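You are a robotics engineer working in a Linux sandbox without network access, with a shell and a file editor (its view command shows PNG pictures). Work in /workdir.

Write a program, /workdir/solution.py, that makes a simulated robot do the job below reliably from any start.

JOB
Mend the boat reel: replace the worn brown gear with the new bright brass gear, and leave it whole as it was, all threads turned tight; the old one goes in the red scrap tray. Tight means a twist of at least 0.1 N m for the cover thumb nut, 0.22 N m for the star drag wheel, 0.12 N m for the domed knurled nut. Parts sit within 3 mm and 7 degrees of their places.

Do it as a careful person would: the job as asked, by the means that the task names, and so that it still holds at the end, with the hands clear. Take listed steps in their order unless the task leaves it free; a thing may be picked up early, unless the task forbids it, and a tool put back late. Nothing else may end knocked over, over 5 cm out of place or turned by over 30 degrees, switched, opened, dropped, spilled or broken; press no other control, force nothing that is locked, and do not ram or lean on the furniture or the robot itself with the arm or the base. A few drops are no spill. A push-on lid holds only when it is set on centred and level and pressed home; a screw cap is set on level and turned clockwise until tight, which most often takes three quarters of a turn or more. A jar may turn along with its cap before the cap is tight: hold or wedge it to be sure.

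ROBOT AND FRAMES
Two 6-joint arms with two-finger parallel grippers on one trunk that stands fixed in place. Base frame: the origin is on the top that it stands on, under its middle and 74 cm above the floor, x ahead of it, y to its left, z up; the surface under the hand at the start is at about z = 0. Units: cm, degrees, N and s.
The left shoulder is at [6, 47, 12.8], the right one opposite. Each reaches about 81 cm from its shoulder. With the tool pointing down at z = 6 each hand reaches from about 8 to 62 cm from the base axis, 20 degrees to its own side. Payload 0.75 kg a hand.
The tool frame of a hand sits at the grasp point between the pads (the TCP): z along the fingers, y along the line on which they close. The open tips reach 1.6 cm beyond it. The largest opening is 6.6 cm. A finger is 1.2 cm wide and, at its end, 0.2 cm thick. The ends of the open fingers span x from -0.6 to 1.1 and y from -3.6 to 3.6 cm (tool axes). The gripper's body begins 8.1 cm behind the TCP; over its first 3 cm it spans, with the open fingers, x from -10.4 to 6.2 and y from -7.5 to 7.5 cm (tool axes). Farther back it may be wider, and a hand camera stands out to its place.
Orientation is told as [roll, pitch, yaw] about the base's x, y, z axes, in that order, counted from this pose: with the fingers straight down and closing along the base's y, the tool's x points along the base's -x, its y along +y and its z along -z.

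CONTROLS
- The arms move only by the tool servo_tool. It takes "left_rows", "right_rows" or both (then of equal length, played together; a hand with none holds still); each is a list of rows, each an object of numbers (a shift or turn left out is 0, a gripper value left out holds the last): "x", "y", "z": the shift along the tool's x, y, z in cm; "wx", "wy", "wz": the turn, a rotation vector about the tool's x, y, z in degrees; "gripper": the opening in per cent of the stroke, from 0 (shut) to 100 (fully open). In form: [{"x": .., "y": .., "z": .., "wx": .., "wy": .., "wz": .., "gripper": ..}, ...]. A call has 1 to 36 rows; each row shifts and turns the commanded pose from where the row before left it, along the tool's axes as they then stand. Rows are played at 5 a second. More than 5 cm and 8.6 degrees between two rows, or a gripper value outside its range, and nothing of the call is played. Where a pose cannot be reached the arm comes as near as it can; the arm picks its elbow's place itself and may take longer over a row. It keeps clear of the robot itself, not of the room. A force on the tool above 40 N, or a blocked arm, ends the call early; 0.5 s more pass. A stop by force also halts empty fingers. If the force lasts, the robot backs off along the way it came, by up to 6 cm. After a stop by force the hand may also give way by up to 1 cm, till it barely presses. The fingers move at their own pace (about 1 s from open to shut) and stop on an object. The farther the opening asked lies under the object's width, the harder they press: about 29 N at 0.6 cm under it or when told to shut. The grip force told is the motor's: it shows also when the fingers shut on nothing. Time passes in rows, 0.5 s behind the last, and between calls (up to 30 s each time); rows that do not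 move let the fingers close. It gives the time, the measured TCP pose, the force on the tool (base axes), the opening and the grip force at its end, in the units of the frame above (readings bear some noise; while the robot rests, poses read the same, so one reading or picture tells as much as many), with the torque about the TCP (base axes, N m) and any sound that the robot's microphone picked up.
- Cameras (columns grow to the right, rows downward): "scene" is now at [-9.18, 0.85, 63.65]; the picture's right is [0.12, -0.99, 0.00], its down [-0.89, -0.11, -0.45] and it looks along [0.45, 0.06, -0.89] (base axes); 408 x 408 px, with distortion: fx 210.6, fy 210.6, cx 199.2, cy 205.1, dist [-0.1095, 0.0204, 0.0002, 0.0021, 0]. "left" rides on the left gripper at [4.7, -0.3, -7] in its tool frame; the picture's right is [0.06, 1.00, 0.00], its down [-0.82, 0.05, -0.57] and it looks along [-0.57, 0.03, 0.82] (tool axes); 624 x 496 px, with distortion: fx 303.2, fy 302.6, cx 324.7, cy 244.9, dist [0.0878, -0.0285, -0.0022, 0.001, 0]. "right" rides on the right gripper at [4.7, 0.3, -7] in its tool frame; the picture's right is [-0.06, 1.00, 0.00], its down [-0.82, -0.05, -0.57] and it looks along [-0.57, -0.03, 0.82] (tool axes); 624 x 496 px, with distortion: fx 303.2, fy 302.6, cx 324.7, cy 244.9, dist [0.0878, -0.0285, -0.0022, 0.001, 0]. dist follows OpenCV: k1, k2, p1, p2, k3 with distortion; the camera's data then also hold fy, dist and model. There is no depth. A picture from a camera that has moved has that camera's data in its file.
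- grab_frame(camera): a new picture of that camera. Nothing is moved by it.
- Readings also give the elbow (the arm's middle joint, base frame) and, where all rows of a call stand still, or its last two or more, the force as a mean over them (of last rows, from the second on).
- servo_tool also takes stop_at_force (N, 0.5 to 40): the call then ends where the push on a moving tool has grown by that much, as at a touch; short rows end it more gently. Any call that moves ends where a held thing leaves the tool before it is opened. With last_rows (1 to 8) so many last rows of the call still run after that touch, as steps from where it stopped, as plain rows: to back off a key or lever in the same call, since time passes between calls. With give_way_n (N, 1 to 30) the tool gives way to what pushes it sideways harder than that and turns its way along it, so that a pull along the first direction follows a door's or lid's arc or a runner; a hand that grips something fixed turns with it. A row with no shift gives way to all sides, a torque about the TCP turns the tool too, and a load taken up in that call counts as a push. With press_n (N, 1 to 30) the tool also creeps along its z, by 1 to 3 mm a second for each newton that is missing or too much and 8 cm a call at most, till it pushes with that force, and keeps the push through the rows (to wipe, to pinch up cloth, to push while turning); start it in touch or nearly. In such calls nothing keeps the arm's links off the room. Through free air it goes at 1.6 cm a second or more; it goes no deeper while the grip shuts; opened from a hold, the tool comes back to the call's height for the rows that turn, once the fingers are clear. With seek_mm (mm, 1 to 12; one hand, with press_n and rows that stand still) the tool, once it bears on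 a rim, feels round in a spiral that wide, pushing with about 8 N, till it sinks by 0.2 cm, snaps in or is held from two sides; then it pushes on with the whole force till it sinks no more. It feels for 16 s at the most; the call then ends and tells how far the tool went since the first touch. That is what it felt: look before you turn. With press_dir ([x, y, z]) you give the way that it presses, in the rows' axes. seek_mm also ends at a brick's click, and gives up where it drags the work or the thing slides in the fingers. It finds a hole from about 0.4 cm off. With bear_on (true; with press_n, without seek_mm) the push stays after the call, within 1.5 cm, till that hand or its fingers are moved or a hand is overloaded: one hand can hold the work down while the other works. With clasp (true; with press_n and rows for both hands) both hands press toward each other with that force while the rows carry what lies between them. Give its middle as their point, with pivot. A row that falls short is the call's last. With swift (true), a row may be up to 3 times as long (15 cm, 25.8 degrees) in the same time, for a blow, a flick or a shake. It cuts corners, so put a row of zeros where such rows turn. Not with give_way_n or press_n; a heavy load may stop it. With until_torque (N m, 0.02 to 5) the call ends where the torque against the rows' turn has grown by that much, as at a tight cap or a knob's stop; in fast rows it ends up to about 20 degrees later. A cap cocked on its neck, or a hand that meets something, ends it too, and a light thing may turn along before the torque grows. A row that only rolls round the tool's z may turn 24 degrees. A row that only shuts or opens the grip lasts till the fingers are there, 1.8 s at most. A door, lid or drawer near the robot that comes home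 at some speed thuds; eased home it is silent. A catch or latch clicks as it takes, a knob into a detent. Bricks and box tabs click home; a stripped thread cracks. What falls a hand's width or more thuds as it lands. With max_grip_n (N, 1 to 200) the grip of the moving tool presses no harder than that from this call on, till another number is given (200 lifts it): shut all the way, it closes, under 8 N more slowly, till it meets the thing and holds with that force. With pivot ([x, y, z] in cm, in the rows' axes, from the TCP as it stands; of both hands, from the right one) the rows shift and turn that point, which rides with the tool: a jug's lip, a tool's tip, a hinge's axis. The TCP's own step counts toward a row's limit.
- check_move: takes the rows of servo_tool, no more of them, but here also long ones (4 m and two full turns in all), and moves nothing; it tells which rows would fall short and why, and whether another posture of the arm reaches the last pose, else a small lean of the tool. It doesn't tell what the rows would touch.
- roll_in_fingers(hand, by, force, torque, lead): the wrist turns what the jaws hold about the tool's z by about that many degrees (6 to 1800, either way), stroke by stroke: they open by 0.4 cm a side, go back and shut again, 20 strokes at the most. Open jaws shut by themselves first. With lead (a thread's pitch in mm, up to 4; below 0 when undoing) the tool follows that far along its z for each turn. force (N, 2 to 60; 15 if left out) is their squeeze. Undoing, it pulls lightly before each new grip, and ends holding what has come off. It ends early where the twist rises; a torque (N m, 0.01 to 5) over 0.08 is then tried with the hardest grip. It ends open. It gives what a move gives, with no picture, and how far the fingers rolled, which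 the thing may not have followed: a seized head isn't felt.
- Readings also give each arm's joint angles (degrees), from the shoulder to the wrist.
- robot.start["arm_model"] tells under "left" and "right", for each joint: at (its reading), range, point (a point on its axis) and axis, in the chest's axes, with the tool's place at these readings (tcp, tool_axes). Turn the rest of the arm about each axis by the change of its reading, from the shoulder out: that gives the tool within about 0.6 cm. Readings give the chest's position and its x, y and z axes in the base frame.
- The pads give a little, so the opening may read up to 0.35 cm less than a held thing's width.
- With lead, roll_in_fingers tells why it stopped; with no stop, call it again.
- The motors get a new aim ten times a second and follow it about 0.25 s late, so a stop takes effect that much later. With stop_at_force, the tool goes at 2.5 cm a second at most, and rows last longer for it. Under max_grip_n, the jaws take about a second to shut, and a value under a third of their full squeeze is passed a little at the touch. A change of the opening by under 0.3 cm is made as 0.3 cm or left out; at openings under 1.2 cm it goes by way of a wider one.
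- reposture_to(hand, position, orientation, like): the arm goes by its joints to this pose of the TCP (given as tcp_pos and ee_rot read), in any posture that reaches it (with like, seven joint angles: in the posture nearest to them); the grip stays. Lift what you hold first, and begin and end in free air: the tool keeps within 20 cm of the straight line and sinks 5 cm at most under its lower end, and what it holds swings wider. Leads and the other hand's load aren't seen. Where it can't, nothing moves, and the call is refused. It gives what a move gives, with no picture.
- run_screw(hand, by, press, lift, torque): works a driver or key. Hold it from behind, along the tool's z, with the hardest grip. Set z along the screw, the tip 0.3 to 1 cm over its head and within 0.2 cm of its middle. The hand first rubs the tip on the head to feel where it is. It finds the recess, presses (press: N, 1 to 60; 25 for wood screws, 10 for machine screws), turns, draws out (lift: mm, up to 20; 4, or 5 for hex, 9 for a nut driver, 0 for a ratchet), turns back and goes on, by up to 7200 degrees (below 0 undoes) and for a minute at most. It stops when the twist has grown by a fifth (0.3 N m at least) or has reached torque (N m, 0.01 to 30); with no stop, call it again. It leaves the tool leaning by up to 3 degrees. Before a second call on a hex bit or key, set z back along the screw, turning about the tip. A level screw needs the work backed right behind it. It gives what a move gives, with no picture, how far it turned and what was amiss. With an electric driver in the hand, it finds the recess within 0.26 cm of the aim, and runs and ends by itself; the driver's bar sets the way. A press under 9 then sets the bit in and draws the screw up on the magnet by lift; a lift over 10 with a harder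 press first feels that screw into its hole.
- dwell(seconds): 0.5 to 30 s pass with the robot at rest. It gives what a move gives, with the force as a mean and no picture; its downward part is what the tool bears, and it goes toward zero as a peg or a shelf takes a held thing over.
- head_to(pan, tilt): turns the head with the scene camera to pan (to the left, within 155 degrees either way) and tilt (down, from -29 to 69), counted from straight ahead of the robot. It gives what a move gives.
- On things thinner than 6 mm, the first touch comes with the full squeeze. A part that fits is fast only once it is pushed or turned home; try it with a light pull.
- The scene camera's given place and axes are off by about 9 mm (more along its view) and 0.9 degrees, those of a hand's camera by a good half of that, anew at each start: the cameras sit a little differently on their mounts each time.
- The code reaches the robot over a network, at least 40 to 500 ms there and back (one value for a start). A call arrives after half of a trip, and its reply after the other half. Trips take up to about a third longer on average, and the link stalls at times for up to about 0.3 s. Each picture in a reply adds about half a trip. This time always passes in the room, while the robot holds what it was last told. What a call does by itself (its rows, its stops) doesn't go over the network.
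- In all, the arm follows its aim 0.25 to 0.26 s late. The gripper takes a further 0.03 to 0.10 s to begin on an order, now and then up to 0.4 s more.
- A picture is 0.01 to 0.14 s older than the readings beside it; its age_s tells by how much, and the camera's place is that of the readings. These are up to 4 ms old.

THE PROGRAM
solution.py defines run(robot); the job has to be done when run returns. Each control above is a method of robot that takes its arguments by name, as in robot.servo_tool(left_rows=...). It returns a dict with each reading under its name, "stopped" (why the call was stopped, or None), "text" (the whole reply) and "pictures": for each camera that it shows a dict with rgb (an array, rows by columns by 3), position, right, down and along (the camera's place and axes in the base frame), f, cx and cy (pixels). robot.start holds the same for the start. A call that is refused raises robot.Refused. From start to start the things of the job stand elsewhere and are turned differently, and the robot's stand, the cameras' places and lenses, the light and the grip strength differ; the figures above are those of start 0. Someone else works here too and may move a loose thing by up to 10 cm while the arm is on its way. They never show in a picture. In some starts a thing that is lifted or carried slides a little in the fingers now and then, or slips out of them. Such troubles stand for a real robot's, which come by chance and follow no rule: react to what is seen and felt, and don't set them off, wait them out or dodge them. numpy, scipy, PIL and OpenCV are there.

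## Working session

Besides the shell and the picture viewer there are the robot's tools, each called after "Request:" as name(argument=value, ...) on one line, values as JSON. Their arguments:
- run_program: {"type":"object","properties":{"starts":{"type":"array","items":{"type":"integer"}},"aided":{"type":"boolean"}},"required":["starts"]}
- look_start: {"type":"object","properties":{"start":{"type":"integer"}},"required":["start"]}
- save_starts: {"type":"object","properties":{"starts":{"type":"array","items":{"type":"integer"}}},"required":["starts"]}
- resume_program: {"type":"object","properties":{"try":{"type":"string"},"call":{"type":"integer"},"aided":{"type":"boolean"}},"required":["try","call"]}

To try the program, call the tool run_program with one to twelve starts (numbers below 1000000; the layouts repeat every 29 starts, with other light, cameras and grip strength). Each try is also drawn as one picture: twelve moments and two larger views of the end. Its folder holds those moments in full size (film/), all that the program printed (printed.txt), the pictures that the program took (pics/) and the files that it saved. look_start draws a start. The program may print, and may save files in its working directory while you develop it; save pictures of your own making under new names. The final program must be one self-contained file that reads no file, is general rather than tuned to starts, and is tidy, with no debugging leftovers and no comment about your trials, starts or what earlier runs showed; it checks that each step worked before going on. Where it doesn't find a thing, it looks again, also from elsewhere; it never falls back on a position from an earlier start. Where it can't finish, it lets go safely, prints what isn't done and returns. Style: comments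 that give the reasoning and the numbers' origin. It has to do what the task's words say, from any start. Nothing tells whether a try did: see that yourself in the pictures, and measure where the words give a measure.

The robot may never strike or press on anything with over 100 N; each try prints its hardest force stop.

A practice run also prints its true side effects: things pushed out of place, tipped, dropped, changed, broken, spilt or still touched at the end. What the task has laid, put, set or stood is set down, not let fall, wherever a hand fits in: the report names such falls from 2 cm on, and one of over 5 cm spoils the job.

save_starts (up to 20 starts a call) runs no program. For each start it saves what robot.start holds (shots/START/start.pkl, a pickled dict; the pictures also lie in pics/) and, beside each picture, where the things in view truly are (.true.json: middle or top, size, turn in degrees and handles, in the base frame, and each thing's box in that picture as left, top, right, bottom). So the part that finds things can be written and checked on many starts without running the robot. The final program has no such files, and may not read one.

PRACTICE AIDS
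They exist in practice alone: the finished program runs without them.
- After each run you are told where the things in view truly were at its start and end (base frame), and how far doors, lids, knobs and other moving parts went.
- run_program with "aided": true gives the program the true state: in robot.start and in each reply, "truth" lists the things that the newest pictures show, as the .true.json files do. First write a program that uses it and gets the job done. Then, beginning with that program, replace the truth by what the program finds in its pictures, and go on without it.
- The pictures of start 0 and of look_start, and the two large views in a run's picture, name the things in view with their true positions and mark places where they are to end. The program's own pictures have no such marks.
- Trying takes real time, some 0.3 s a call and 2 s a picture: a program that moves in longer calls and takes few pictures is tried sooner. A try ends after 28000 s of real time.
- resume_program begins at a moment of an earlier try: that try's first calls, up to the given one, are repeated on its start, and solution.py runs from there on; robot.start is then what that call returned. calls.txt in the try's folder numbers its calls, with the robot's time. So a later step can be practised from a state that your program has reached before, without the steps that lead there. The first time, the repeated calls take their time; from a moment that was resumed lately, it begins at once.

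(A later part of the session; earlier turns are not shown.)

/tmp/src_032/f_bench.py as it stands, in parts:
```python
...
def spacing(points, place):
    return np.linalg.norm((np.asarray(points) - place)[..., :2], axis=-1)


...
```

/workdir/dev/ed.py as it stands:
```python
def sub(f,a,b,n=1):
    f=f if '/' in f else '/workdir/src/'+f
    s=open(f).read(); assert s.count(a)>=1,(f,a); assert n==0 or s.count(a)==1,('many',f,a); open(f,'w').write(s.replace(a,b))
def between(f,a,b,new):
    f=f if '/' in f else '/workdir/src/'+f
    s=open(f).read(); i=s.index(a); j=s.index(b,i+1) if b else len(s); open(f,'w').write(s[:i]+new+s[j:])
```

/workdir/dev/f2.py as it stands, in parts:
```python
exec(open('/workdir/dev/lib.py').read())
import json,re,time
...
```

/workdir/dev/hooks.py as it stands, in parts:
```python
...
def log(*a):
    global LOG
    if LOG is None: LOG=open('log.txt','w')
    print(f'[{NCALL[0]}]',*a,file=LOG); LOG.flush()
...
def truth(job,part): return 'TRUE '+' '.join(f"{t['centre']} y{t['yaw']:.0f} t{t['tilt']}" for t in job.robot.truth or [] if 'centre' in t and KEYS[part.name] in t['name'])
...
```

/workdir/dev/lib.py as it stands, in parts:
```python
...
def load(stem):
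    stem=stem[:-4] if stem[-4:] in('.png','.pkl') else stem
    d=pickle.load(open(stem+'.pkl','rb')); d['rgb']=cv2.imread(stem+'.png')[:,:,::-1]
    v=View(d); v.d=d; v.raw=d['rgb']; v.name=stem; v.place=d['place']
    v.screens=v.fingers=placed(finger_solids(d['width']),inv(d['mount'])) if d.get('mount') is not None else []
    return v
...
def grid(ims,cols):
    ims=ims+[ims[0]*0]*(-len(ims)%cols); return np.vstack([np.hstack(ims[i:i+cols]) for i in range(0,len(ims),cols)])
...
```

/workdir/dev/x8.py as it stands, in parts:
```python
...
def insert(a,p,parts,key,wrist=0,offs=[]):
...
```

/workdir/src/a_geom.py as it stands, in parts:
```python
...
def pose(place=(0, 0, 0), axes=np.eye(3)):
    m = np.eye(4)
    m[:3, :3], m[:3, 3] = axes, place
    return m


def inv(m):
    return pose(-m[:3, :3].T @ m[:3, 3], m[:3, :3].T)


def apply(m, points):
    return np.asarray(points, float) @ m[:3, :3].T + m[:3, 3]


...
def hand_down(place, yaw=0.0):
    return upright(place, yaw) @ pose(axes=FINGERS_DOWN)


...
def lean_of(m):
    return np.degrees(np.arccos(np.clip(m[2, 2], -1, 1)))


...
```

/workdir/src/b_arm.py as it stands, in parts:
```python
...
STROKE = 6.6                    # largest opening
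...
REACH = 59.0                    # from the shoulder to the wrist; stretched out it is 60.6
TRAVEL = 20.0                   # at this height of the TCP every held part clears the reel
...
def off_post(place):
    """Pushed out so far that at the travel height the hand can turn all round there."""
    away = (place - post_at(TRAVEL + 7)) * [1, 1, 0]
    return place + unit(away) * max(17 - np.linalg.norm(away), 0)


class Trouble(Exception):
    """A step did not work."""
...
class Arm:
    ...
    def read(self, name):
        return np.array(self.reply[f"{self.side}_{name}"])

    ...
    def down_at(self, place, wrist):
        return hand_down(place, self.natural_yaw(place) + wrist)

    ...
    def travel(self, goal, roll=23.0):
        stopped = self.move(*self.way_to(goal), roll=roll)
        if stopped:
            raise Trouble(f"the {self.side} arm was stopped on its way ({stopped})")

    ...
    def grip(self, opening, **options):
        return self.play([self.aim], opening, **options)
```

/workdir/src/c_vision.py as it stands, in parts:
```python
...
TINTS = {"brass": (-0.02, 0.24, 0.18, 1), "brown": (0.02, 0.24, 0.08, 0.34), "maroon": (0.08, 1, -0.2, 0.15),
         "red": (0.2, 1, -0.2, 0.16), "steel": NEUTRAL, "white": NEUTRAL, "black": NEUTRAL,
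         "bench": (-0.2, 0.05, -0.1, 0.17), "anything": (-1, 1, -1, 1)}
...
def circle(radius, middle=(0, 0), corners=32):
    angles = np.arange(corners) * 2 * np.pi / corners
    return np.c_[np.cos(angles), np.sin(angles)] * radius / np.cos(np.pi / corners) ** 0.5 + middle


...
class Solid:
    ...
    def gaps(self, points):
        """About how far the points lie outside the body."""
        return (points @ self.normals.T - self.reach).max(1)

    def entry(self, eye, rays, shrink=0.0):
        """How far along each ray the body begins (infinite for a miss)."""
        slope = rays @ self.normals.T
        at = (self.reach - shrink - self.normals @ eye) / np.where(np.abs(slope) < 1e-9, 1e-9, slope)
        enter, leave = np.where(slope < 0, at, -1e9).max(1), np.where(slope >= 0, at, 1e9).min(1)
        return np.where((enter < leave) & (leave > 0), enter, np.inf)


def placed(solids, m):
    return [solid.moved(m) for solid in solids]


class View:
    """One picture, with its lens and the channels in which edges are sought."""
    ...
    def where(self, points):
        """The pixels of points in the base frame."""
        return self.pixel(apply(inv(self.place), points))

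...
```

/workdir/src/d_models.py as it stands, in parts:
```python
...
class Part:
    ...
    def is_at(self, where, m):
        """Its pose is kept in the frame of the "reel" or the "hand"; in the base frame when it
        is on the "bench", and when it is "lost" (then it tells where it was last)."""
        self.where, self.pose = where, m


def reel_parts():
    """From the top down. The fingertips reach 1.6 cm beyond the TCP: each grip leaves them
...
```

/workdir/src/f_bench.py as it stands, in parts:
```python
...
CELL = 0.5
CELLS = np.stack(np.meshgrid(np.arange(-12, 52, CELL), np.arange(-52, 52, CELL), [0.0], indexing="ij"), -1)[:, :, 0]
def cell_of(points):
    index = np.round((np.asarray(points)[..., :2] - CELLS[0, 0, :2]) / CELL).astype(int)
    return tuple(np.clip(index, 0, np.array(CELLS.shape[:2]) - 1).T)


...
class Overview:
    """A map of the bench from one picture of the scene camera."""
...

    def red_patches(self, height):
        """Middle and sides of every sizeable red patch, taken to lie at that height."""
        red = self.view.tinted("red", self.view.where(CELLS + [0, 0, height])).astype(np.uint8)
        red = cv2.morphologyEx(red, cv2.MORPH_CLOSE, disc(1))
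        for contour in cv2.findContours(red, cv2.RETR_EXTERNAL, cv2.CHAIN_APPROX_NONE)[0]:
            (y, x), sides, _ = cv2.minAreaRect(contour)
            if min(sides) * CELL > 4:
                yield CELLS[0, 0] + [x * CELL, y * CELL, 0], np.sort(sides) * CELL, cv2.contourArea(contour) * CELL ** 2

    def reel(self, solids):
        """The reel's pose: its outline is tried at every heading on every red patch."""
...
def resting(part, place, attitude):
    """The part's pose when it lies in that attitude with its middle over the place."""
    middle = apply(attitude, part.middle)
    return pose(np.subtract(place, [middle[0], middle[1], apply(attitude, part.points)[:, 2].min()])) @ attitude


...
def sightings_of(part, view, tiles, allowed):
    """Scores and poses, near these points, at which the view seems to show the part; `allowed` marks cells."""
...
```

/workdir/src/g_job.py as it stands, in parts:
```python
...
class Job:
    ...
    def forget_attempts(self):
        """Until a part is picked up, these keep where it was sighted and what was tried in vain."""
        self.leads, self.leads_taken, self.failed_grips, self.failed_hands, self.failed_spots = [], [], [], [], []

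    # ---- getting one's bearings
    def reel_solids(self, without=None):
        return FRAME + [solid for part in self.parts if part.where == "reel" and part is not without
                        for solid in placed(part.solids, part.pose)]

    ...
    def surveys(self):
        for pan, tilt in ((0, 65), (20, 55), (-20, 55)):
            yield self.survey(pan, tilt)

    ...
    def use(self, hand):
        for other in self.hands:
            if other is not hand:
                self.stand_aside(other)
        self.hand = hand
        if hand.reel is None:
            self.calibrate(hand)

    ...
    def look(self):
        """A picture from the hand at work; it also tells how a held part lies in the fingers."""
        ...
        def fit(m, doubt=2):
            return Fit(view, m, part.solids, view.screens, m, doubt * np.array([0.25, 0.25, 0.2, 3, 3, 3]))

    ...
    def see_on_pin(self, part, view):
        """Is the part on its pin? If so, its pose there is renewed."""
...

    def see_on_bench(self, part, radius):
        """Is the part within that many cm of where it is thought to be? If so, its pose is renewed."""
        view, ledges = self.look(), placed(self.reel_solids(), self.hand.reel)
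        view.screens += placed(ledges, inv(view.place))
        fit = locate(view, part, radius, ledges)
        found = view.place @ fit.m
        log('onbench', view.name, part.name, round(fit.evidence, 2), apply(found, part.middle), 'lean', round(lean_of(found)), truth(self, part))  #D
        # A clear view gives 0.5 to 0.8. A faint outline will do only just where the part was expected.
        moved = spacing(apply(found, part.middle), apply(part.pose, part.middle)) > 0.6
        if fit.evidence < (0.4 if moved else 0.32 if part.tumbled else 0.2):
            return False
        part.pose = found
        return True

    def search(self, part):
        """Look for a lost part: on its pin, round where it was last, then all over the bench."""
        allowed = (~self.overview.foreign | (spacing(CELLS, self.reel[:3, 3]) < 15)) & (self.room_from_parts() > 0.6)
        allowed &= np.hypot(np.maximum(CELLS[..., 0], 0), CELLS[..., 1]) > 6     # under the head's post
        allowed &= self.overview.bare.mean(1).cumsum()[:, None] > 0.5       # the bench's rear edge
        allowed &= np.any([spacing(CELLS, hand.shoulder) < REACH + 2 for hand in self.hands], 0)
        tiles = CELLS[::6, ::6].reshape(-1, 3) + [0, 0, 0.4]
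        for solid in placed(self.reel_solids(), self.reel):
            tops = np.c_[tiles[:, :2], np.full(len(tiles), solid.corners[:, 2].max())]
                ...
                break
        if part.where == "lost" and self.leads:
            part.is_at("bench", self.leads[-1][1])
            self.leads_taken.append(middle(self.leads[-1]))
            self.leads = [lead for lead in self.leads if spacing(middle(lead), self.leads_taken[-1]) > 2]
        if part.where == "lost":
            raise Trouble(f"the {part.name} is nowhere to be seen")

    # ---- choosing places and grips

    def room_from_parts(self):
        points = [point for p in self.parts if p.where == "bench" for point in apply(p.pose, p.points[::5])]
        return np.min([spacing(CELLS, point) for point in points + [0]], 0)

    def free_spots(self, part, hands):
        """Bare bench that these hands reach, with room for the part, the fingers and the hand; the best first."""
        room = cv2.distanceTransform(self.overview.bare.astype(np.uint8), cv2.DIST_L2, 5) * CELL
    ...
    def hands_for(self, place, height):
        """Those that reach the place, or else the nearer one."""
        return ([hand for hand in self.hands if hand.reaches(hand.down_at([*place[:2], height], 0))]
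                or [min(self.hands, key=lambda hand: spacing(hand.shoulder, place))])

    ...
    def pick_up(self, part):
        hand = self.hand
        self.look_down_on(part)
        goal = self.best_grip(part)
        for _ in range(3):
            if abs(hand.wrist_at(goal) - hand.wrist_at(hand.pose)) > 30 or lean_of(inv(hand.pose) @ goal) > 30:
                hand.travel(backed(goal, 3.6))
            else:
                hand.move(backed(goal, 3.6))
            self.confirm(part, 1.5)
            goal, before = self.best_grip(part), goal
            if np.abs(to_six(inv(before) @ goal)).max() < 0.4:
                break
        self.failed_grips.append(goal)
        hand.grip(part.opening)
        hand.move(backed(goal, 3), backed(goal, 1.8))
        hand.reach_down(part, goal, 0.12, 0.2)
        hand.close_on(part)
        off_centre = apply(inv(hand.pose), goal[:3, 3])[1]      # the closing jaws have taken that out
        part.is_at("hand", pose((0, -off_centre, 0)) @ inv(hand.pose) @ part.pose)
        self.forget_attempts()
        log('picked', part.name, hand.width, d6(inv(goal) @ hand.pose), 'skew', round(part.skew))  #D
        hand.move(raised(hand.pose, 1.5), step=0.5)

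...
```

```bash
cd /workdir && cp backup/final_080.py solution.py; grep -E "STEP|BIASED|TROUBLE|lowered|stopped|heard|laid|GAVE" runs/083_*/log.txt | grep -v "torque against\|until_torque" | cut -c1-170 | head -90
```

```text
[626] STEP mount cover
[646] BIASED
[673] lowered cover [-0.16  0.17  2.89  0.61  0.26  0.06] [-5.9 14.6 -6.2] 
[753] lowered cover [ 0.12 -0.01  2.32 -0.47 -0.26  0.38] [-2.2 -4.2  5.8] 
[759] TROUBLE the cover has swung round in the fingers
[776] laid cover [  27.85   31.52   -0.05    0.12   -0.91 -172.7 ]
[799]    >> servo_tool {} heard: thud | stopped in row 10 (left hand): the held thing left the tool; the commanded pose is now the measured one
[799] TROUBLE the left arm was stopped on its way (stopped in row 10 (left hand): the held thing left the tool; the commanded pose is now the measured one)
[862] lowered cover [ 0.05  0.02 -0.01 -0.29 -0.23 -0.  ] [  4.4 -13.3   9.7] 
[866] STEP mount near thumb nut
[885] BIASED
[907] lowered near thumb nut [  0.01  -0.06   0.7   -0.6    1.79 174.82] [ 0.4 -1.5  5.8] 
[914] TROUBLE the thread of the near thumb nut has not caught
[928] laid near thumb nut [21.31 30.12 -0.14  0.07 -0.02 -2.1 ]
[971] lowered near thumb nut [  0.01   0.01   0.63  -0.58   0.91 159.97] [ 1.4 -2.1  5.4] 
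[1022] STEP mount far thumb nut
[1029] TROUBLE the far thumb nut is not where it was
[1046] TROUBLE the far thumb nut is not where it was
[1067] TROUBLE the far thumb nut is not where it was
[1085] TROUBLE the far thumb nut is not where it was
[1106] TROUBLE the far thumb nut is not where it was
[1129] TROUBLE the far thumb nut is not where it was
[1157] TROUBLE the far thumb nut is not where it was
[1170] TROUBLE the far thumb nut is not where it was
[1190] TROUBLE the far thumb nut is not where it was
[1209] TROUBLE the far thumb nut is not where it was
    save_job(job,k); log('STEP',step.__name__,part.name); job.do(step,part)
[1211] GAVE UP the far thumb nut is not where it was
```

```bash
cd /workdir && awk -F'[][]' '$2>=753 && $2<=845' runs/083_*/log.txt | cut -c1-200; echo ...; awk -F'[][]' '$2>=1022 && $2<=1110' runs/083_*/log.txt | cut -c1-220; grep "laid far" runs/082_start2120/log.txt
```

```text
[753] lowered cover [ 0.12 -0.01  2.32 -0.47 -0.26  0.38] [-2.2 -4.2  5.8] 
[759] inhand p0759 cover 0.91 [-0.03  0.6  -0.4  16.11  0.55 -0.65]
[759] reel p0759 0.9 [ 0.03 -0.   -0.01  0.03  0.06 -0.1 ]
[759] TROUBLE the cover has swung round in the fingers
[760] spot cover [28.  30.5  0. ] 0.26797953247239903
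[761] easiest 1.5 21 -45
[763] inhand p0763 cover 0.91 [ 0.02 -0.02  0.01 -0.14 -0.51 -0.14]
[772] blocked 16 0.24 -0.1
[776] laid cover [  27.85   31.52   -0.05    0.12   -0.91 -172.7 ]
[777] onbench p0777 cover 0.78 [28.03 30.34  1.3 ] lean 1 TRUE [28.3, 30.4, 1.5] y98 t0
[779] easiest 4.2 0 0
[781] onbench p0781 cover 0.79 [27.99 30.29  1.27] lean 1 TRUE [28.3, 30.4, 1.5] y98 t0
[782] easiest 2.8 0 -45
[784] onbench p0784 cover 0.79 [27.94 30.31  1.35] lean 1 TRUE [28.3, 30.4, 1.5] y98 t0
[785] easiest 2.5 0 -45
[797] picked cover 4.97 [ 0.05  0.06 -0.01 -0.01  0.28  0.25] skew 2
[799]    >> servo_tool {} heard: thud | stopped in row 10 (left hand): the held thing left the tool; the commanded pose is now the measured one
[799] TROUBLE the left arm was stopped on its way (stopped in row 10 (left hand): the held thing left the tool; the commanded pose is now the measured one)
[804] search cover p0804 [(0.84, array([26.98, 31.46,  0.4 ]), 0)] TRUE [26.7, 30.4, 1.9] y74 t7
[806] easiest 4.0 0 0
[808] onbench p0808 cover 0.81 [26.43 30.32  1.76] lean 6 TRUE [26.7, 30.4, 1.9] y74 t7
[809] easiest 4.7 0 -68
[811] onbench p0811 cover 0.77 [26.36 30.24  1.71] lean 5 TRUE [26.7, 30.4, 1.9] y74 t7
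[812] easiest 3.8 0 -67
[823] picked cover 5.0 [ 0.04 -0.07  0.11 -0.83 -0.42  0.12] skew -5
[827] inhand p0827 cover 0.75 [ 0.01  0.02  0.06 -0.73  0.66  1.31]
[827] reel p0827 0.91 [-0.01  0.04  0.04 -0.14  0.    0.06]
[838] inhand p0838 cover 0.75 [ 0.01  0.03 -0.02  0.17 -0.2  -0.05]
[838] reel p0838 0.86 [ 0.    0.01 -0.01 -0.01 -0.02  0.03]
...
[1022] reel p1022 0.88 [ 0.03  0.07 -0.    0.01 -0.24 -0.1 ]
[1022] onpin p1022 near thumb nut 0.91 [-0.   -0.01 -0.01 -0.09 -0.21 -0.32] TRUE [8.3, 26.1, 0.7] y-69 t0 [19.9, 3.8, 11.3] y49 t0
[1022] CHECKPOINT 11 t 1440.2
[1022] STEP mount far thumb nut
[1024] easiest 4.2 0 0
[1026] onbench p1026 far thumb nut 0.66 [ 8.19 26.14  0.66] lean 0 TRUE [8.3, 26.1, 0.7] y-69 t0 [19.9, 3.8, 11.3] y49 t0
[1027] easiest 2.0 0 115
[1029] onbench p1029 far thumb nut 0.03 [12.11 26.09  0.7 ] lean 0 TRUE [9.2, 33.1, 0.7] y-82 t0 [19.9, 3.8, 11.3] y49 t0
[1029] TROUBLE the far thumb nut is not where it was
[1035] search far thumb nut p1035 [(0.78, array([ 4.5 , 17.63,  1.41]), 90)] TRUE [9.4, 34.4, 0.7] y-82 t0 [19.9, 3.8, 11.3] y49 t0
[1037] easiest 4.0 0 0
[1039] onbench p1039 far thumb nut 0.53 [ 4.15 18.35  0.97] lean 90 TRUE [9.4, 34.4, 0.7] y-82 t0 [19.9, 3.8, 11.3] y49 t0
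[1040] easiest 42.6 45 74
[1042] onbench p1042 far thumb nut 0.48 [11.29 18.52  1.04] lean 90 TRUE [9.4, 34.4, 0.7] y-82 t0 [19.9, 3.8, 11.3] y49 t0
[1043] easiest 37.3 15 -28
[1046] onbench p1046 far thumb nut 0.29 [11.2  17.57  1.55] lean 95 TRUE [9.4, 34.4, 0.7] y-82 t0 [19.9, 3.8, 11.3] y49 t0
[1046] TROUBLE the far thumb nut is not where it was
[1052] search far thumb nut p1052 [(0.6, array([ 4.76, 20.51,  0.41]), 0)] TRUE [9.4, 34.4, 0.7] y-82 t0 [19.9, 3.8, 11.3] y49 t0
[1056] search far thumb nut p1056 [(0.6, array([ 4.76, 20.51,  0.41]), 0)] TRUE [9.4, 34.4, 0.7] y-82 t0 [19.9, 3.8, 11.3] y49 t0
[1060] search far thumb nut p1060 [(0.6, array([ 4.76, 20.51,  0.41]), 0)] TRUE [9.4, 34.4, 0.7] y-82 t0 [19.9, 3.8, 11.3] y49 t0
[1063] search far thumb nut scene [(0.63, array([24.78,  9.25,  1.41]), 90)] TRUE [9.4, 34.4, 0.7] y-82 t0 [19.9, 3.8, 11.3] y49 t0
[1065] easiest 5.4 0 -30
[1067] onbench p1067 far thumb nut 0.23 [24.    8.58  2.18] lean 90 TRUE [9.4, 34.4, 0.7] y-82 t0 [19.9, 3.8, 11.3] y49 t0
[1067] TROUBLE the far thumb nut is not where it was
[1073] search far thumb nut p1073 [(0.61, array([26.09, -5.4 ,  1.41]), 90)] TRUE [9.4, 34.4, 0.7] y-82 t0 [19.9, 3.8, 11.3] y49 t0
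[1077] search far thumb nut p1077 [(0.65, array([21.87,  7.38,  2.16]), 90)] TRUE [9.4, 34.4, 0.7] y-82 t0 [19.9, 3.8, 11.3] y49 t0
[1080] easiest 8.8 0 0
[1082] onbench p1082 far thumb nut 0.49 [19.19  3.1  13.03] lean 90 TRUE [9.4, 34.4, 0.7] y-82 t0 [19.9, 3.8, 11.3] y49 t0
[1083] easiest 22.6 0 -76
[1085] onbench p1085 far thumb nut 0.34 [18.77  3.65 12.86] lean 72 TRUE [9.4, 34.4, 0.7] y-82 t0 [19.9, 3.8, 11.3] y49 t0
[1085] TROUBLE the far thumb nut is not where it was
[1091] onpin p1091 far thumb nut 0.22 [ 0.   -0.    1.58 -0.06  0.75 -0.  ] TRUE [9.4, 34.4, 0.7] y-82 t0 [19.9, 3.8, 11.3] y49 t0
[1091] search far thumb nut p1091 [(0.61, array([26.09, -5.4 ,  1.41]), 90)] TRUE [9.4, 34.4, 0.7] y-82 t0 [19.9, 3.8, 11.3] y49 t0
[1095] onpin p1095 far thumb nut 0.39 [ 0.01  0.    0.   -0.51  1.03 -0.  ] TRUE [9.4, 34.4, 0.7] y-82 t0 [19.9, 3.8, 11.3] y49 t0
[1095] search far thumb nut p1095 [(0.61, array([26.09, -5.4 ,  1.41]), 90)] TRUE [9.4, 34.4, 0.7] y-82 t0 [19.9, 3.8, 11.3] y49 t0
[1099] onpin p1099 far thumb nut 0.2 [ 0.   -0.    1.5   0.25  0.16  0.  ] TRUE [9.4, 34.4, 0.7] y-82 t0 [19.9, 3.8, 11.3] y49 t0
[1099] search far thumb nut p1099 [(0.61, array([26.09, -5.4 ,  1.41]), 90)] TRUE [9.4, 34.4, 0.7] y-82 t0 [19.9, 3.8, 11.3] y49 t0
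[1102] search far thumb nut scene [(0.65, array([25.94, -5.13,  1.41]), 90)] TRUE [9.4, 34.4, 0.7] y-82 t0 [19.9, 3.8, 11.3] y49 t0
[1104] easiest 6.5 0 0
[1106] onbench p1106 far thumb nut 0.13 [24.68 -3.81  2.17] lean 90 TRUE [9.4, 34.4, 0.7] y-82 t0 [19.9, 3.8, 11.3] y49 t0
[1106] TROUBLE the far thumb nut is not where it was
[339] laid far thumb nut [ 8.07 26.12 -0.   -0.29  0.17 17.15]
```

View /workdir/runs/083_start2120/film.png

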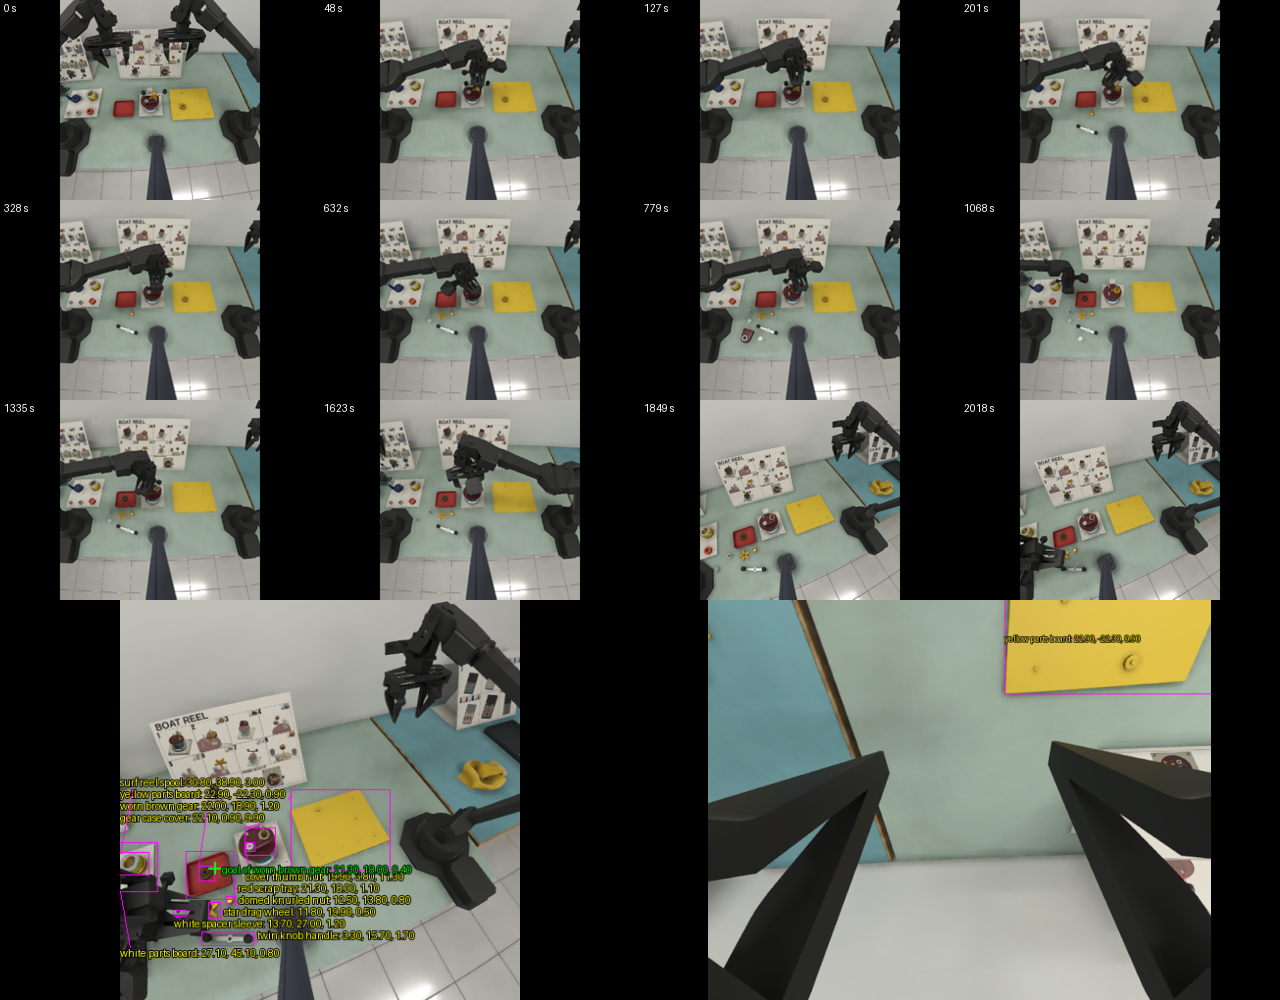

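```bash
cd /workdir && cat > dev/f4.py <<'PY'
exec(open('/workdir/dev/lib.py').read())
S=pickle.load(open('runs/083_start2120/state_11.pkl','rb'))
c=cell_of(np.array([9.4,34.4,0])); print('foreign',S['foreign'][c],'bare',S['bare'][c])
print([(p.name,w,None if m is None else m[:3,3]) for p,(w,m) in zip(reel_parts(),S['parts'])])
ims=[]
for n in ('1029','1035','1039','1052','1056'):
    v=load('runs/083_start2120/p'+n); im=v.raw[...,::-1].copy(); p=v.where(np.array([9.4,34.4,.7]))
    cv2.circle(im,tuple(p.astype(int).tolist()),28,(0,0,255),1); cv2.putText(im,n,(5,20),0,.7,(0,255,255),2); ims.append(im)
m=np.dstack([S['bare']*120,S['bare']*120,S['foreign']*255]).astype(np.uint8); m[c]=255
m=cv2.resize(m[::-1,::-1],None,fx=3,fy=3,interpolation=0); ims.append(np.pad(m,((0,496-m.shape[0]),(0,0),(0,0))))
cv2.imwrite('m.png',cv2.resize(grid(ims,3),None,fx=.8,fy=.8,interpolation=cv2.INTER_AREA))
PY
python3 dev/f4.py
```

```text
foreign False bare True
[('domed nut', 'bench', array([12.07, 13.81,  0.06])), ('handle', 'bench', array([ 3.09, 15.82,  0.02])), ('star drag wheel', 'bench', array([11.46, 19.69, -0.07])), ('spacer sleeve', 'bench', array([13.48, 27.04, -0.02])), ('far thumb nut', 'bench', array([ 8.07, 26.14, -0.01])), ('near thumb nut', 'reel', array([-2.1 ,  4.12, 10.59])), ('cover', 'reel', array([0.01, 0.  , 8.43])), ('worn gear', 'bench', array([21.68, 18.84,  0.38])), ('new gear', 'reel', array([ 0.  , -0.  ,  8.88]))]
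```

View /workdir/m.png

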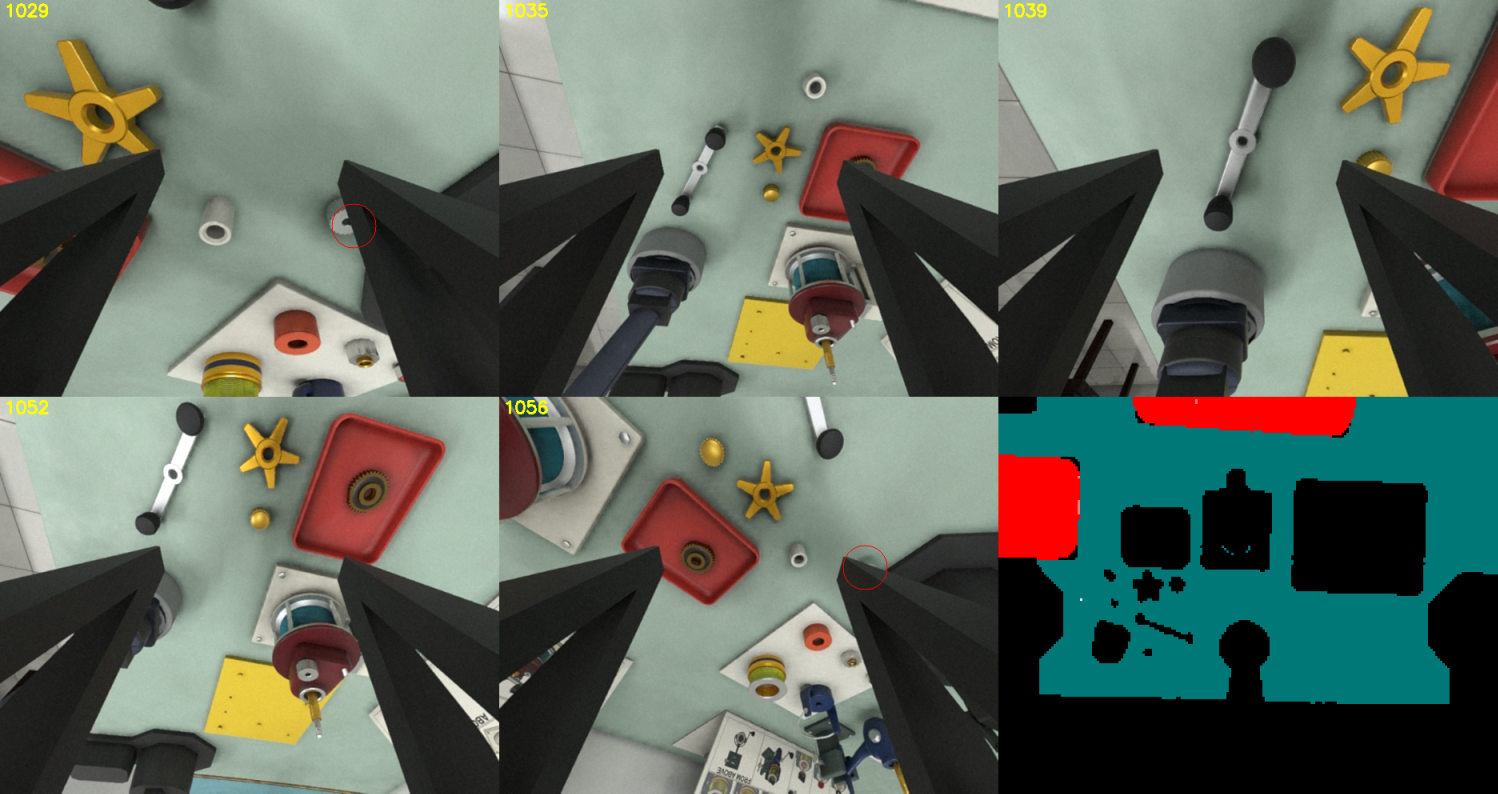

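```bash
cd /workdir && cat > dev/leads.py <<'PY'
import glob,re,sys,numpy as np
for run in sorted(sum((glob.glob(f'runs/{r}_start*') for r in sys.argv[1:]),[])):
    try: L=open(run+'/log.txt').read()
    except: continue
    out=[]
    for m in re.finditer(r'search (.*?) (p\d+|scene) \[\(([\d.]+), array\(\[(.*?)\]\), (\d+)\)\] TRUE(.*)',L):
        p=np.array(m[4].split(','),float); T=[np.array(x.split(','),float) for x in re.findall(r'\[(.*?)\]',m[6])]
        ok=any(np.linalg.norm((t-p)[:2])<3.2 for t in T)
        if m[1]=='new gear' and ok: continue
        out.append(f"{m[1][:9]}/{m[2][0]}:{m[3]}{'T' if ok else 'f'}")
    if out: print(run[5:],' '.join(out[:14]))
PY
python3 dev/leads.py 039 040 041 042 043 044 045 046 047 048 049 050 051 069 079 081 082
```

```text
042_start21 new gear/s:0.6f new gear/s:0.6f
042_start22 domed nut/p:0.9T
042_start23 near thum/p:0.71T
042_start26 new gear/s:0.62f
043_start28 domed nut/p:0.92T domed nut/p:0.91T domed nut/p:0.91T spacer sl/p:0.83f spacer sl/p:0.61f spacer sl/p:0.7f spacer sl/p:0.64f spacer sl/p:0.46f spacer sl/p:0.67T spacer sl/p:0.77T near thum/p:0.68f near thum/p:0.66f near thum/p:0.66T far thumb/p:0.52T
045_start1003 domed nut/p:0.46f domed nut/p:0.84T
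045_start291 worn gear/p:0.94T
045_start300 far thumb/p:0.61f far thumb/p:0.61f far thumb/p:0.61f far thumb/s:0.61f far thumb/s:0.61f far thumb/s:0.75f far thumb/p:0.61f far thumb/p:0.61f far thumb/p:0.61f far thumb/s:0.65f far thumb/p:0.61f far thumb/p:0.61f far thumb/p:0.61f far thumb/s:0.61f
045_start318 handle/p:0.41T handle/p:0.63T
046_start28 domed nut/p:0.92T domed nut/p:0.9T domed nut/p:0.92T
048_start28 domed nut/p:0.92T far thumb/p:0.48T far thumb/p:0.48T far thumb/p:0.55T far thumb/s:0.64f far thumb/p:0.58T far thumb/p:0.6T far thumb/p:0.6T far thumb/s:0.62f far thumb/p:0.6T far thumb/p:0.69T far thumb/p:0.59T far thumb/p:0.59T far thumb/p:0.59T
049_start293 handle/p:0.37f handle/p:0.37f handle/p:0.39T handle/s:0.5f handle/s:0.53f handle/s:0.53f handle/p:0.53f handle/p:0.53f handle/p:0.53f handle/p:0.53f handle/p:0.53f handle/p:0.53f handle/p:0.52f handle/p:0.52f
049_start297 handle/p:0.3f handle/p:0.64T
049_start303 cover/p:0.83T
050_start293 handle/p:0.59T handle/p:0.59T handle/p:0.59T handle/s:0.73T handle/p:0.58f handle/p:0.58f handle/p:0.58f handle/s:0.62f handle/s:0.74T handle/p:0.62f handle/p:0.62f handle/p:0.62f handle/s:0.63f handle/p:0.54f
051_start293 handle/p:0.53T handle/p:0.53T handle/p:0.58T handle/s:0.73T
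069_start2003 handle/p:0.73T
079_start2101 far thumb/p:0.65T
079_start2106 near thum/p:0.77T near thum/p:0.9T
079_start2108 cover/p:0.86T domed nut/p:0.84T domed nut/p:0.86T
081_start3004 near thum/p:0.86T
082_start2120 star drag/p:0.22f star drag/p:0.65T
```

```bash
cd /workdir && python3 - <<'PY'
import sys; sys.path.insert(0,'dev')
from ed import *
G='g_job.py'
between(G,'    def search(self, part):','    # ---- choosing places and grips','''    def search_views(self, part):
        """Round the places where the part has been, then all over the bench; until it shows on its pin."""
        for place in self.places[::-1]:
            self.use(self.hands_for(place, TRAVEL)[0])
            hand, above = self.hand, off_post(np.r_[place[:2], TRAVEL])
            for goal in filter(hand.can_go, [hand.down_at(above, wrist) for wrist in (0, 120, -120)]):
                hand.grip(STROKE)
                hand.travel(goal)
                view = self.look()
                if spacing(place, self.reel[:3, 3]) < 8 and self.see_on_pin(part, view):
                    return
                yield view
        for overview in self.surveys():
            # A nut is too small in this view to be told by its outline, but it shows as a speck.
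            room = self.room_from_parts()
            for speck in overview.specks() if self.places and part.radius < 2 else []:
                if room[cell_of(speck)] > 2.5 and spacing(speck, self.places[-1]) < 25:
                    self.leads.append((0.72, resting(part, speck, pose())))
            yield overview.view
        for hand in self.hands:
            self.use(hand)
            for x in (4, 18, 32):
                hand.travel(hand_down((x, 20 * hand.sign, 26)))
                yield self.look()

    def search(self, part):
        """Look for a lost part, till there is a lead that is worth a close look."""
        allowed = (~self.overview.foreign | (spacing(CELLS, self.reel[:3, 3]) < 15)) & (self.room_from_parts() > 0.6)
        allowed &= np.hypot(np.maximum(CELLS[..., 0], 0), CELLS[..., 1]) > 6     # under the head's post
        allowed &= self.overview.bare.mean(1).cumsum()[:, None] > 0.5       # the bench's rear edge
        allowed &= np.any([spacing(CELLS, hand.shoulder) < REACH + 2 for hand in self.hands], 0)
        tiles = CELLS[::6, ::6].reshape(-1, 3) + [0, 0, 0.4]
        for solid in placed(self.reel_solids(), self.reel):
            tops = np.c_[tiles[:, :2], np.full(len(tiles), solid.corners[:, 2].max())]
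            tiles = np.where((solid.gaps(tops) < 0.05)[:, None], np.maximum(tiles, tops), tiles)
        if part.pose is not None and not self.leads_taken:
            self.places = [part.pose[:3, 3]]

        def middle(lead):
            return apply(lead[1], part.middle)

        def promise(lead):      # less likely are a place far from the last, and one that came to nothing before
            far = min([max(spacing(middle(lead), place) - 10, 0) for place in self.places], default=0)
            return lead[0] - 0.005 * far - 0.12 * sum(spacing(middle(lead), taken) < 2 for taken in self.leads_taken)

        for count, view in enumerate(self.search_views(part)):
            view.screens += placed(self.reel_solids(), inv(view.place) @ self.reel)
            self.leads += [(score - 0.4 * self.mistakable(part, m, view), m)
                           for score, m in sightings_of(part, view, tiles, allowed)]
            self.leads.sort(key=promise)
            log('search', part.name, getattr(view, 'name', 'scene'), [(round(float(promise((s, m))), 2), m[:3, 3], round(lean_of(m))) for s, m in self.leads[-1:]], truth(self, part))  #D
            if self.leads and promise(self.leads[-1]) > (0.75 if count < 3 * len(self.places) else 0.62):
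                break
        if part.where == "lost" and self.leads:
            part.is_at("bench", self.leads[-1][1])
            self.leads_taken.append(middle(self.leads[-1]))
            self.leads = [lead for lead in self.leads if spacing(middle(lead), self.leads_taken[-1]) > 2]
        if part.where == "lost":
            raise Trouble(f"the {part.name} is nowhere to be seen")

''')
sub(G,'''        """Until a part is picked up, these keep where it was sighted and what was tried in vain."""
        self.leads, self.leads_taken, self.failed_grips, self.failed_hands, self.failed_spots = [], [], [], [], []
''','''        """Until a part is picked up, these keep where it has been, where it was sighted and what was tried in vain."""
        self.places, self.leads, self.leads_taken = [], [], []
        self.failed_grips, self.failed_hands, self.failed_spots = [], [], []
''')
sub(G,'''    def see_on_bench(self, part, radius):''','''    def mistakable(self, part, m, view):
        """Which share of the part at that pose lies in line with another part of its colour."""
        eye, tint = view.place[:3, 3], TINTS[part.solids[0].stuff]
        rays = apply(m, (part.points[::5] + part.middle) / 2) - eye
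        hits = np.zeros(len(rays), bool)
        for other in self.parts:
            if other is not part and other.where in ("reel", "bench"):
                back = inv(self.reel @ other.pose if other.where == "reel" else other.pose)
                for solid in other.solids:
                    if TINTS.get(solid.stuff) == tint:
                        hits |= np.isfinite(solid.entry(apply(back, eye), rays @ back[:3, :3].T))
        return hits.mean()

    def see_on_bench(self, part, radius):''')
sub(G,'''        if fit.evidence < (0.4 if moved else 0.32 if part.tumbled else 0.2):
''','''        evidence = fit.evidence - 0.35 * self.mistakable(part, found, view)
        if evidence < (0.4 if moved else 0.32 if part.tumbled else 0.2):
''')
sub(G,"round(fit.evidence, 2), apply(found","round(fit.evidence, 2), round(self.mistakable(part, found, view), 2), apply(found")
sub(G,'''        self.failed_grips.append(goal)
''','''        self.failed_grips.append(goal)
        self.places = [place for place in self.places[:1] if spacing(place, goal[:3, 3]) > 5] + [goal[:3, 3]]
''')
sub('f_bench.py','''    def red_patches(self, height):''','''    def specks(self):
        """The middles of the small things that lie by themselves on the bare bench."""
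        _, _, sizes, middles = cv2.connectedComponentsWithStats((~self.bare).astype(np.uint8))
        areas = sizes[:, cv2.CC_STAT_AREA] * CELL ** 2
        return [CELLS[0, 0] + [x * CELL, y * CELL, 0] for y, x in middles[(0.7 < areas) & (areas < 20)]]

    def red_patches(self, height):''')
PY
cat > dev/f5.py <<'PY'
exec(open('/workdir/dev/lib.py').read())
import json
for run in sorted(sum((glob.glob(f'runs/{r}_start*') for r in sys.argv[1:]),[])):
    fs=sorted(glob.glob(run+'/pics/*_scene.png'),key=lambda f:int(os.path.basename(f).split('_')[0]))[1:3]
    row=[]
    for f in fs:
        d=json.load(open(f[:-4]+'.json')); d['rgb']=cv2.imread(f)[:,:,::-1]; o=Overview(View(d))
        _,_,sz,mid=cv2.connectedComponentsWithStats((~o.bare).astype(np.uint8)); A=sz[:,4]*CELL**2
        P=[(CELLS[0,0,:2]+[x*CELL,y*CELL],a) for (y,x),a in zip(mid,A) if a<25]
        row.append(' '.join(f'({p[0]:.0f},{p[1]:.0f}):{a:.1f}' for p,a in P if -9<p[0]<38 and abs(p[1])<40))
    print(run[5:],' || '.join(row))
PY
python3 dev/f5.py 079 080 082 049 | cut -c1-260
```

```text
049_start290  || (2,15):14.2 (11,13):8.8 (13,27):2.8 (21,29):1.5 (27,28):1.2
049_start293  || (-3,15):5.2 (12,15):8.8
049_start296  || (2,15):18.8 (-0,20):4.0 (4,24):3.2 (12,14):7.8 (15,30):2.0
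049_start297  || (-2,16):2.2 (4,17):16.2 (13,14):7.8 (16,28):3.8 (24,30):1.8
049_start299  || (9,16):2.5 (10,22):2.2 (14,13):16.0 (17,-2):1.8 (18,21):7.8
049_start300  || (2,15):16.5 (4,24):2.8 (11,15):7.2 (15,29):4.2 (22,30):1.0
049_start302 (16,11):20.2 || (7,-20):1.2 (13,-22):2.2 (14,-7):8.8 (16,11):20.2 (17,-19):7.8 (17,-13):2.8 (17,-26):0.2
049_start303 (12,-15):19.0 || (3,15):16.0 (2,21):3.5 (6,26):2.5 (12,-15):19.0 (13,15):8.8 (16,30):1.5
049_start314  || (0,-16):1.8 (4,-20):2.0 (7,-26):1.0 (10,-22):13.2 (14,-13):7.2
049_start317 (7,-11):18.5 || (7,-11):18.2 (8,-18):1.5 (13,-9):7.8 (12,-20):1.2 (14,7):15.0 (18,-23):3.2
079_start2101 (10,-14):17.2 || (-2,24):2.0 (2,20):17.2 (10,-14):17.2 (11,17):8.8 (13,32):4.0 (22,34):2.2
079_start2102  || (7,-15):3.2 (8,-21):2.0 (13,-16):16.8 (16,-24):7.8 (16,-31):1.5
079_start2103  || (4,15):17.8 (6,27):2.2 (13,15):7.5 (14,26):3.5 (23,30):1.8
079_start2104  || (11,21):3.5 (12,27):2.0 (16,17):16.8 (16,-5):7.5 (18,27):2.0
079_start2105  || (7,13):3.0 (12,16):3.0 (13,-11):2.8 (15,-4):10.2 (17,14):7.8 (16,20):2.5
079_start2106 (10,-24):17.2 || (6,-20):1.8 (9,-12):23.8 (14,-9):15.8 (17,-18):7.8 (16,6):1.8 (17,-24):3.0
079_start2107  || (3,15):15.5 (8,26):1.8 (13,14):8.2 (15,28):3.0 (24,30):1.0
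079_start2108  || (-2,-25):3.5 (-0,-17):16.0 (4,-12):2.2 (7,-26):24.2 (9,-14):6.5
080_start3001  || (8,-14):3.2 (10,-20):1.8 (14,-14):17.5 (16,-28):1.8 (17,-23):8.8
080_start3002  || (2,16):16.8 (7,27):2.0 (11,14):8.2 (13,28):3.5 (22,31):2.0
080_start3003  || (9,24):1.8 (13,17):16.0 (14,-2):6.5 (16,28):3.0 (17,33):1.2
080_start3004  || (4,13):2.0 (9,15):2.0 (13,-6):12.8 (16,13):8.2 (16,19):3.0
080_start3005 (10,-23):18.0 || (8,-13):24.2 (10,-23):17.8 (13,-9):14.0 (16,-17):8.0 (16,8):2.0 (17,-28):0.5 (17,-23):2.8
080_start3006  || (3,18):16.0 (11,21):24.8 (8,28):2.0 (12,15):7.8 (14,29):3.8 (23,31):2.5
080_start3007  || (3,-17):13.5 (0,-23):2.8 (3,-28):1.5 (10,-26):23.8 (11,-15):7.2
080_start3008  || (10,-22):1.5 (15,-11):17.2 (16,-22):3.5 (18,-27):1.5 (22,-23):8.5
080_start3009  || (6,13):2.5 (13,-4):11.8 (10,17):2.0 (15,14):7.5 (16,20):2.2
080_start3010  || (3,17):15.0 (8,26):2.0 (11,14):8.0 (14,28):3.2 (22,29):1.0
082_start2117  || (3,14):16.8 (5,23):2.2 (12,13):7.8 (14,27):3.5 (22,29):2.2
082_start2120  || (-3,20):2.8 (2,17):18.2 (7,28):1.8 (12,15):8.2 (13,29):4.5
082_start2122 (18,11):19.2 || (4,15):2.5 (10,16):3.0 (12,10):7.8 (15,-6):15.8 (18,11):19.2 (18,25):1.8
082_start2126  || (7,16):2.2 (12,13):16.8 (13,25):3.0 (18,21):8.5 (17,28):1.8
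```

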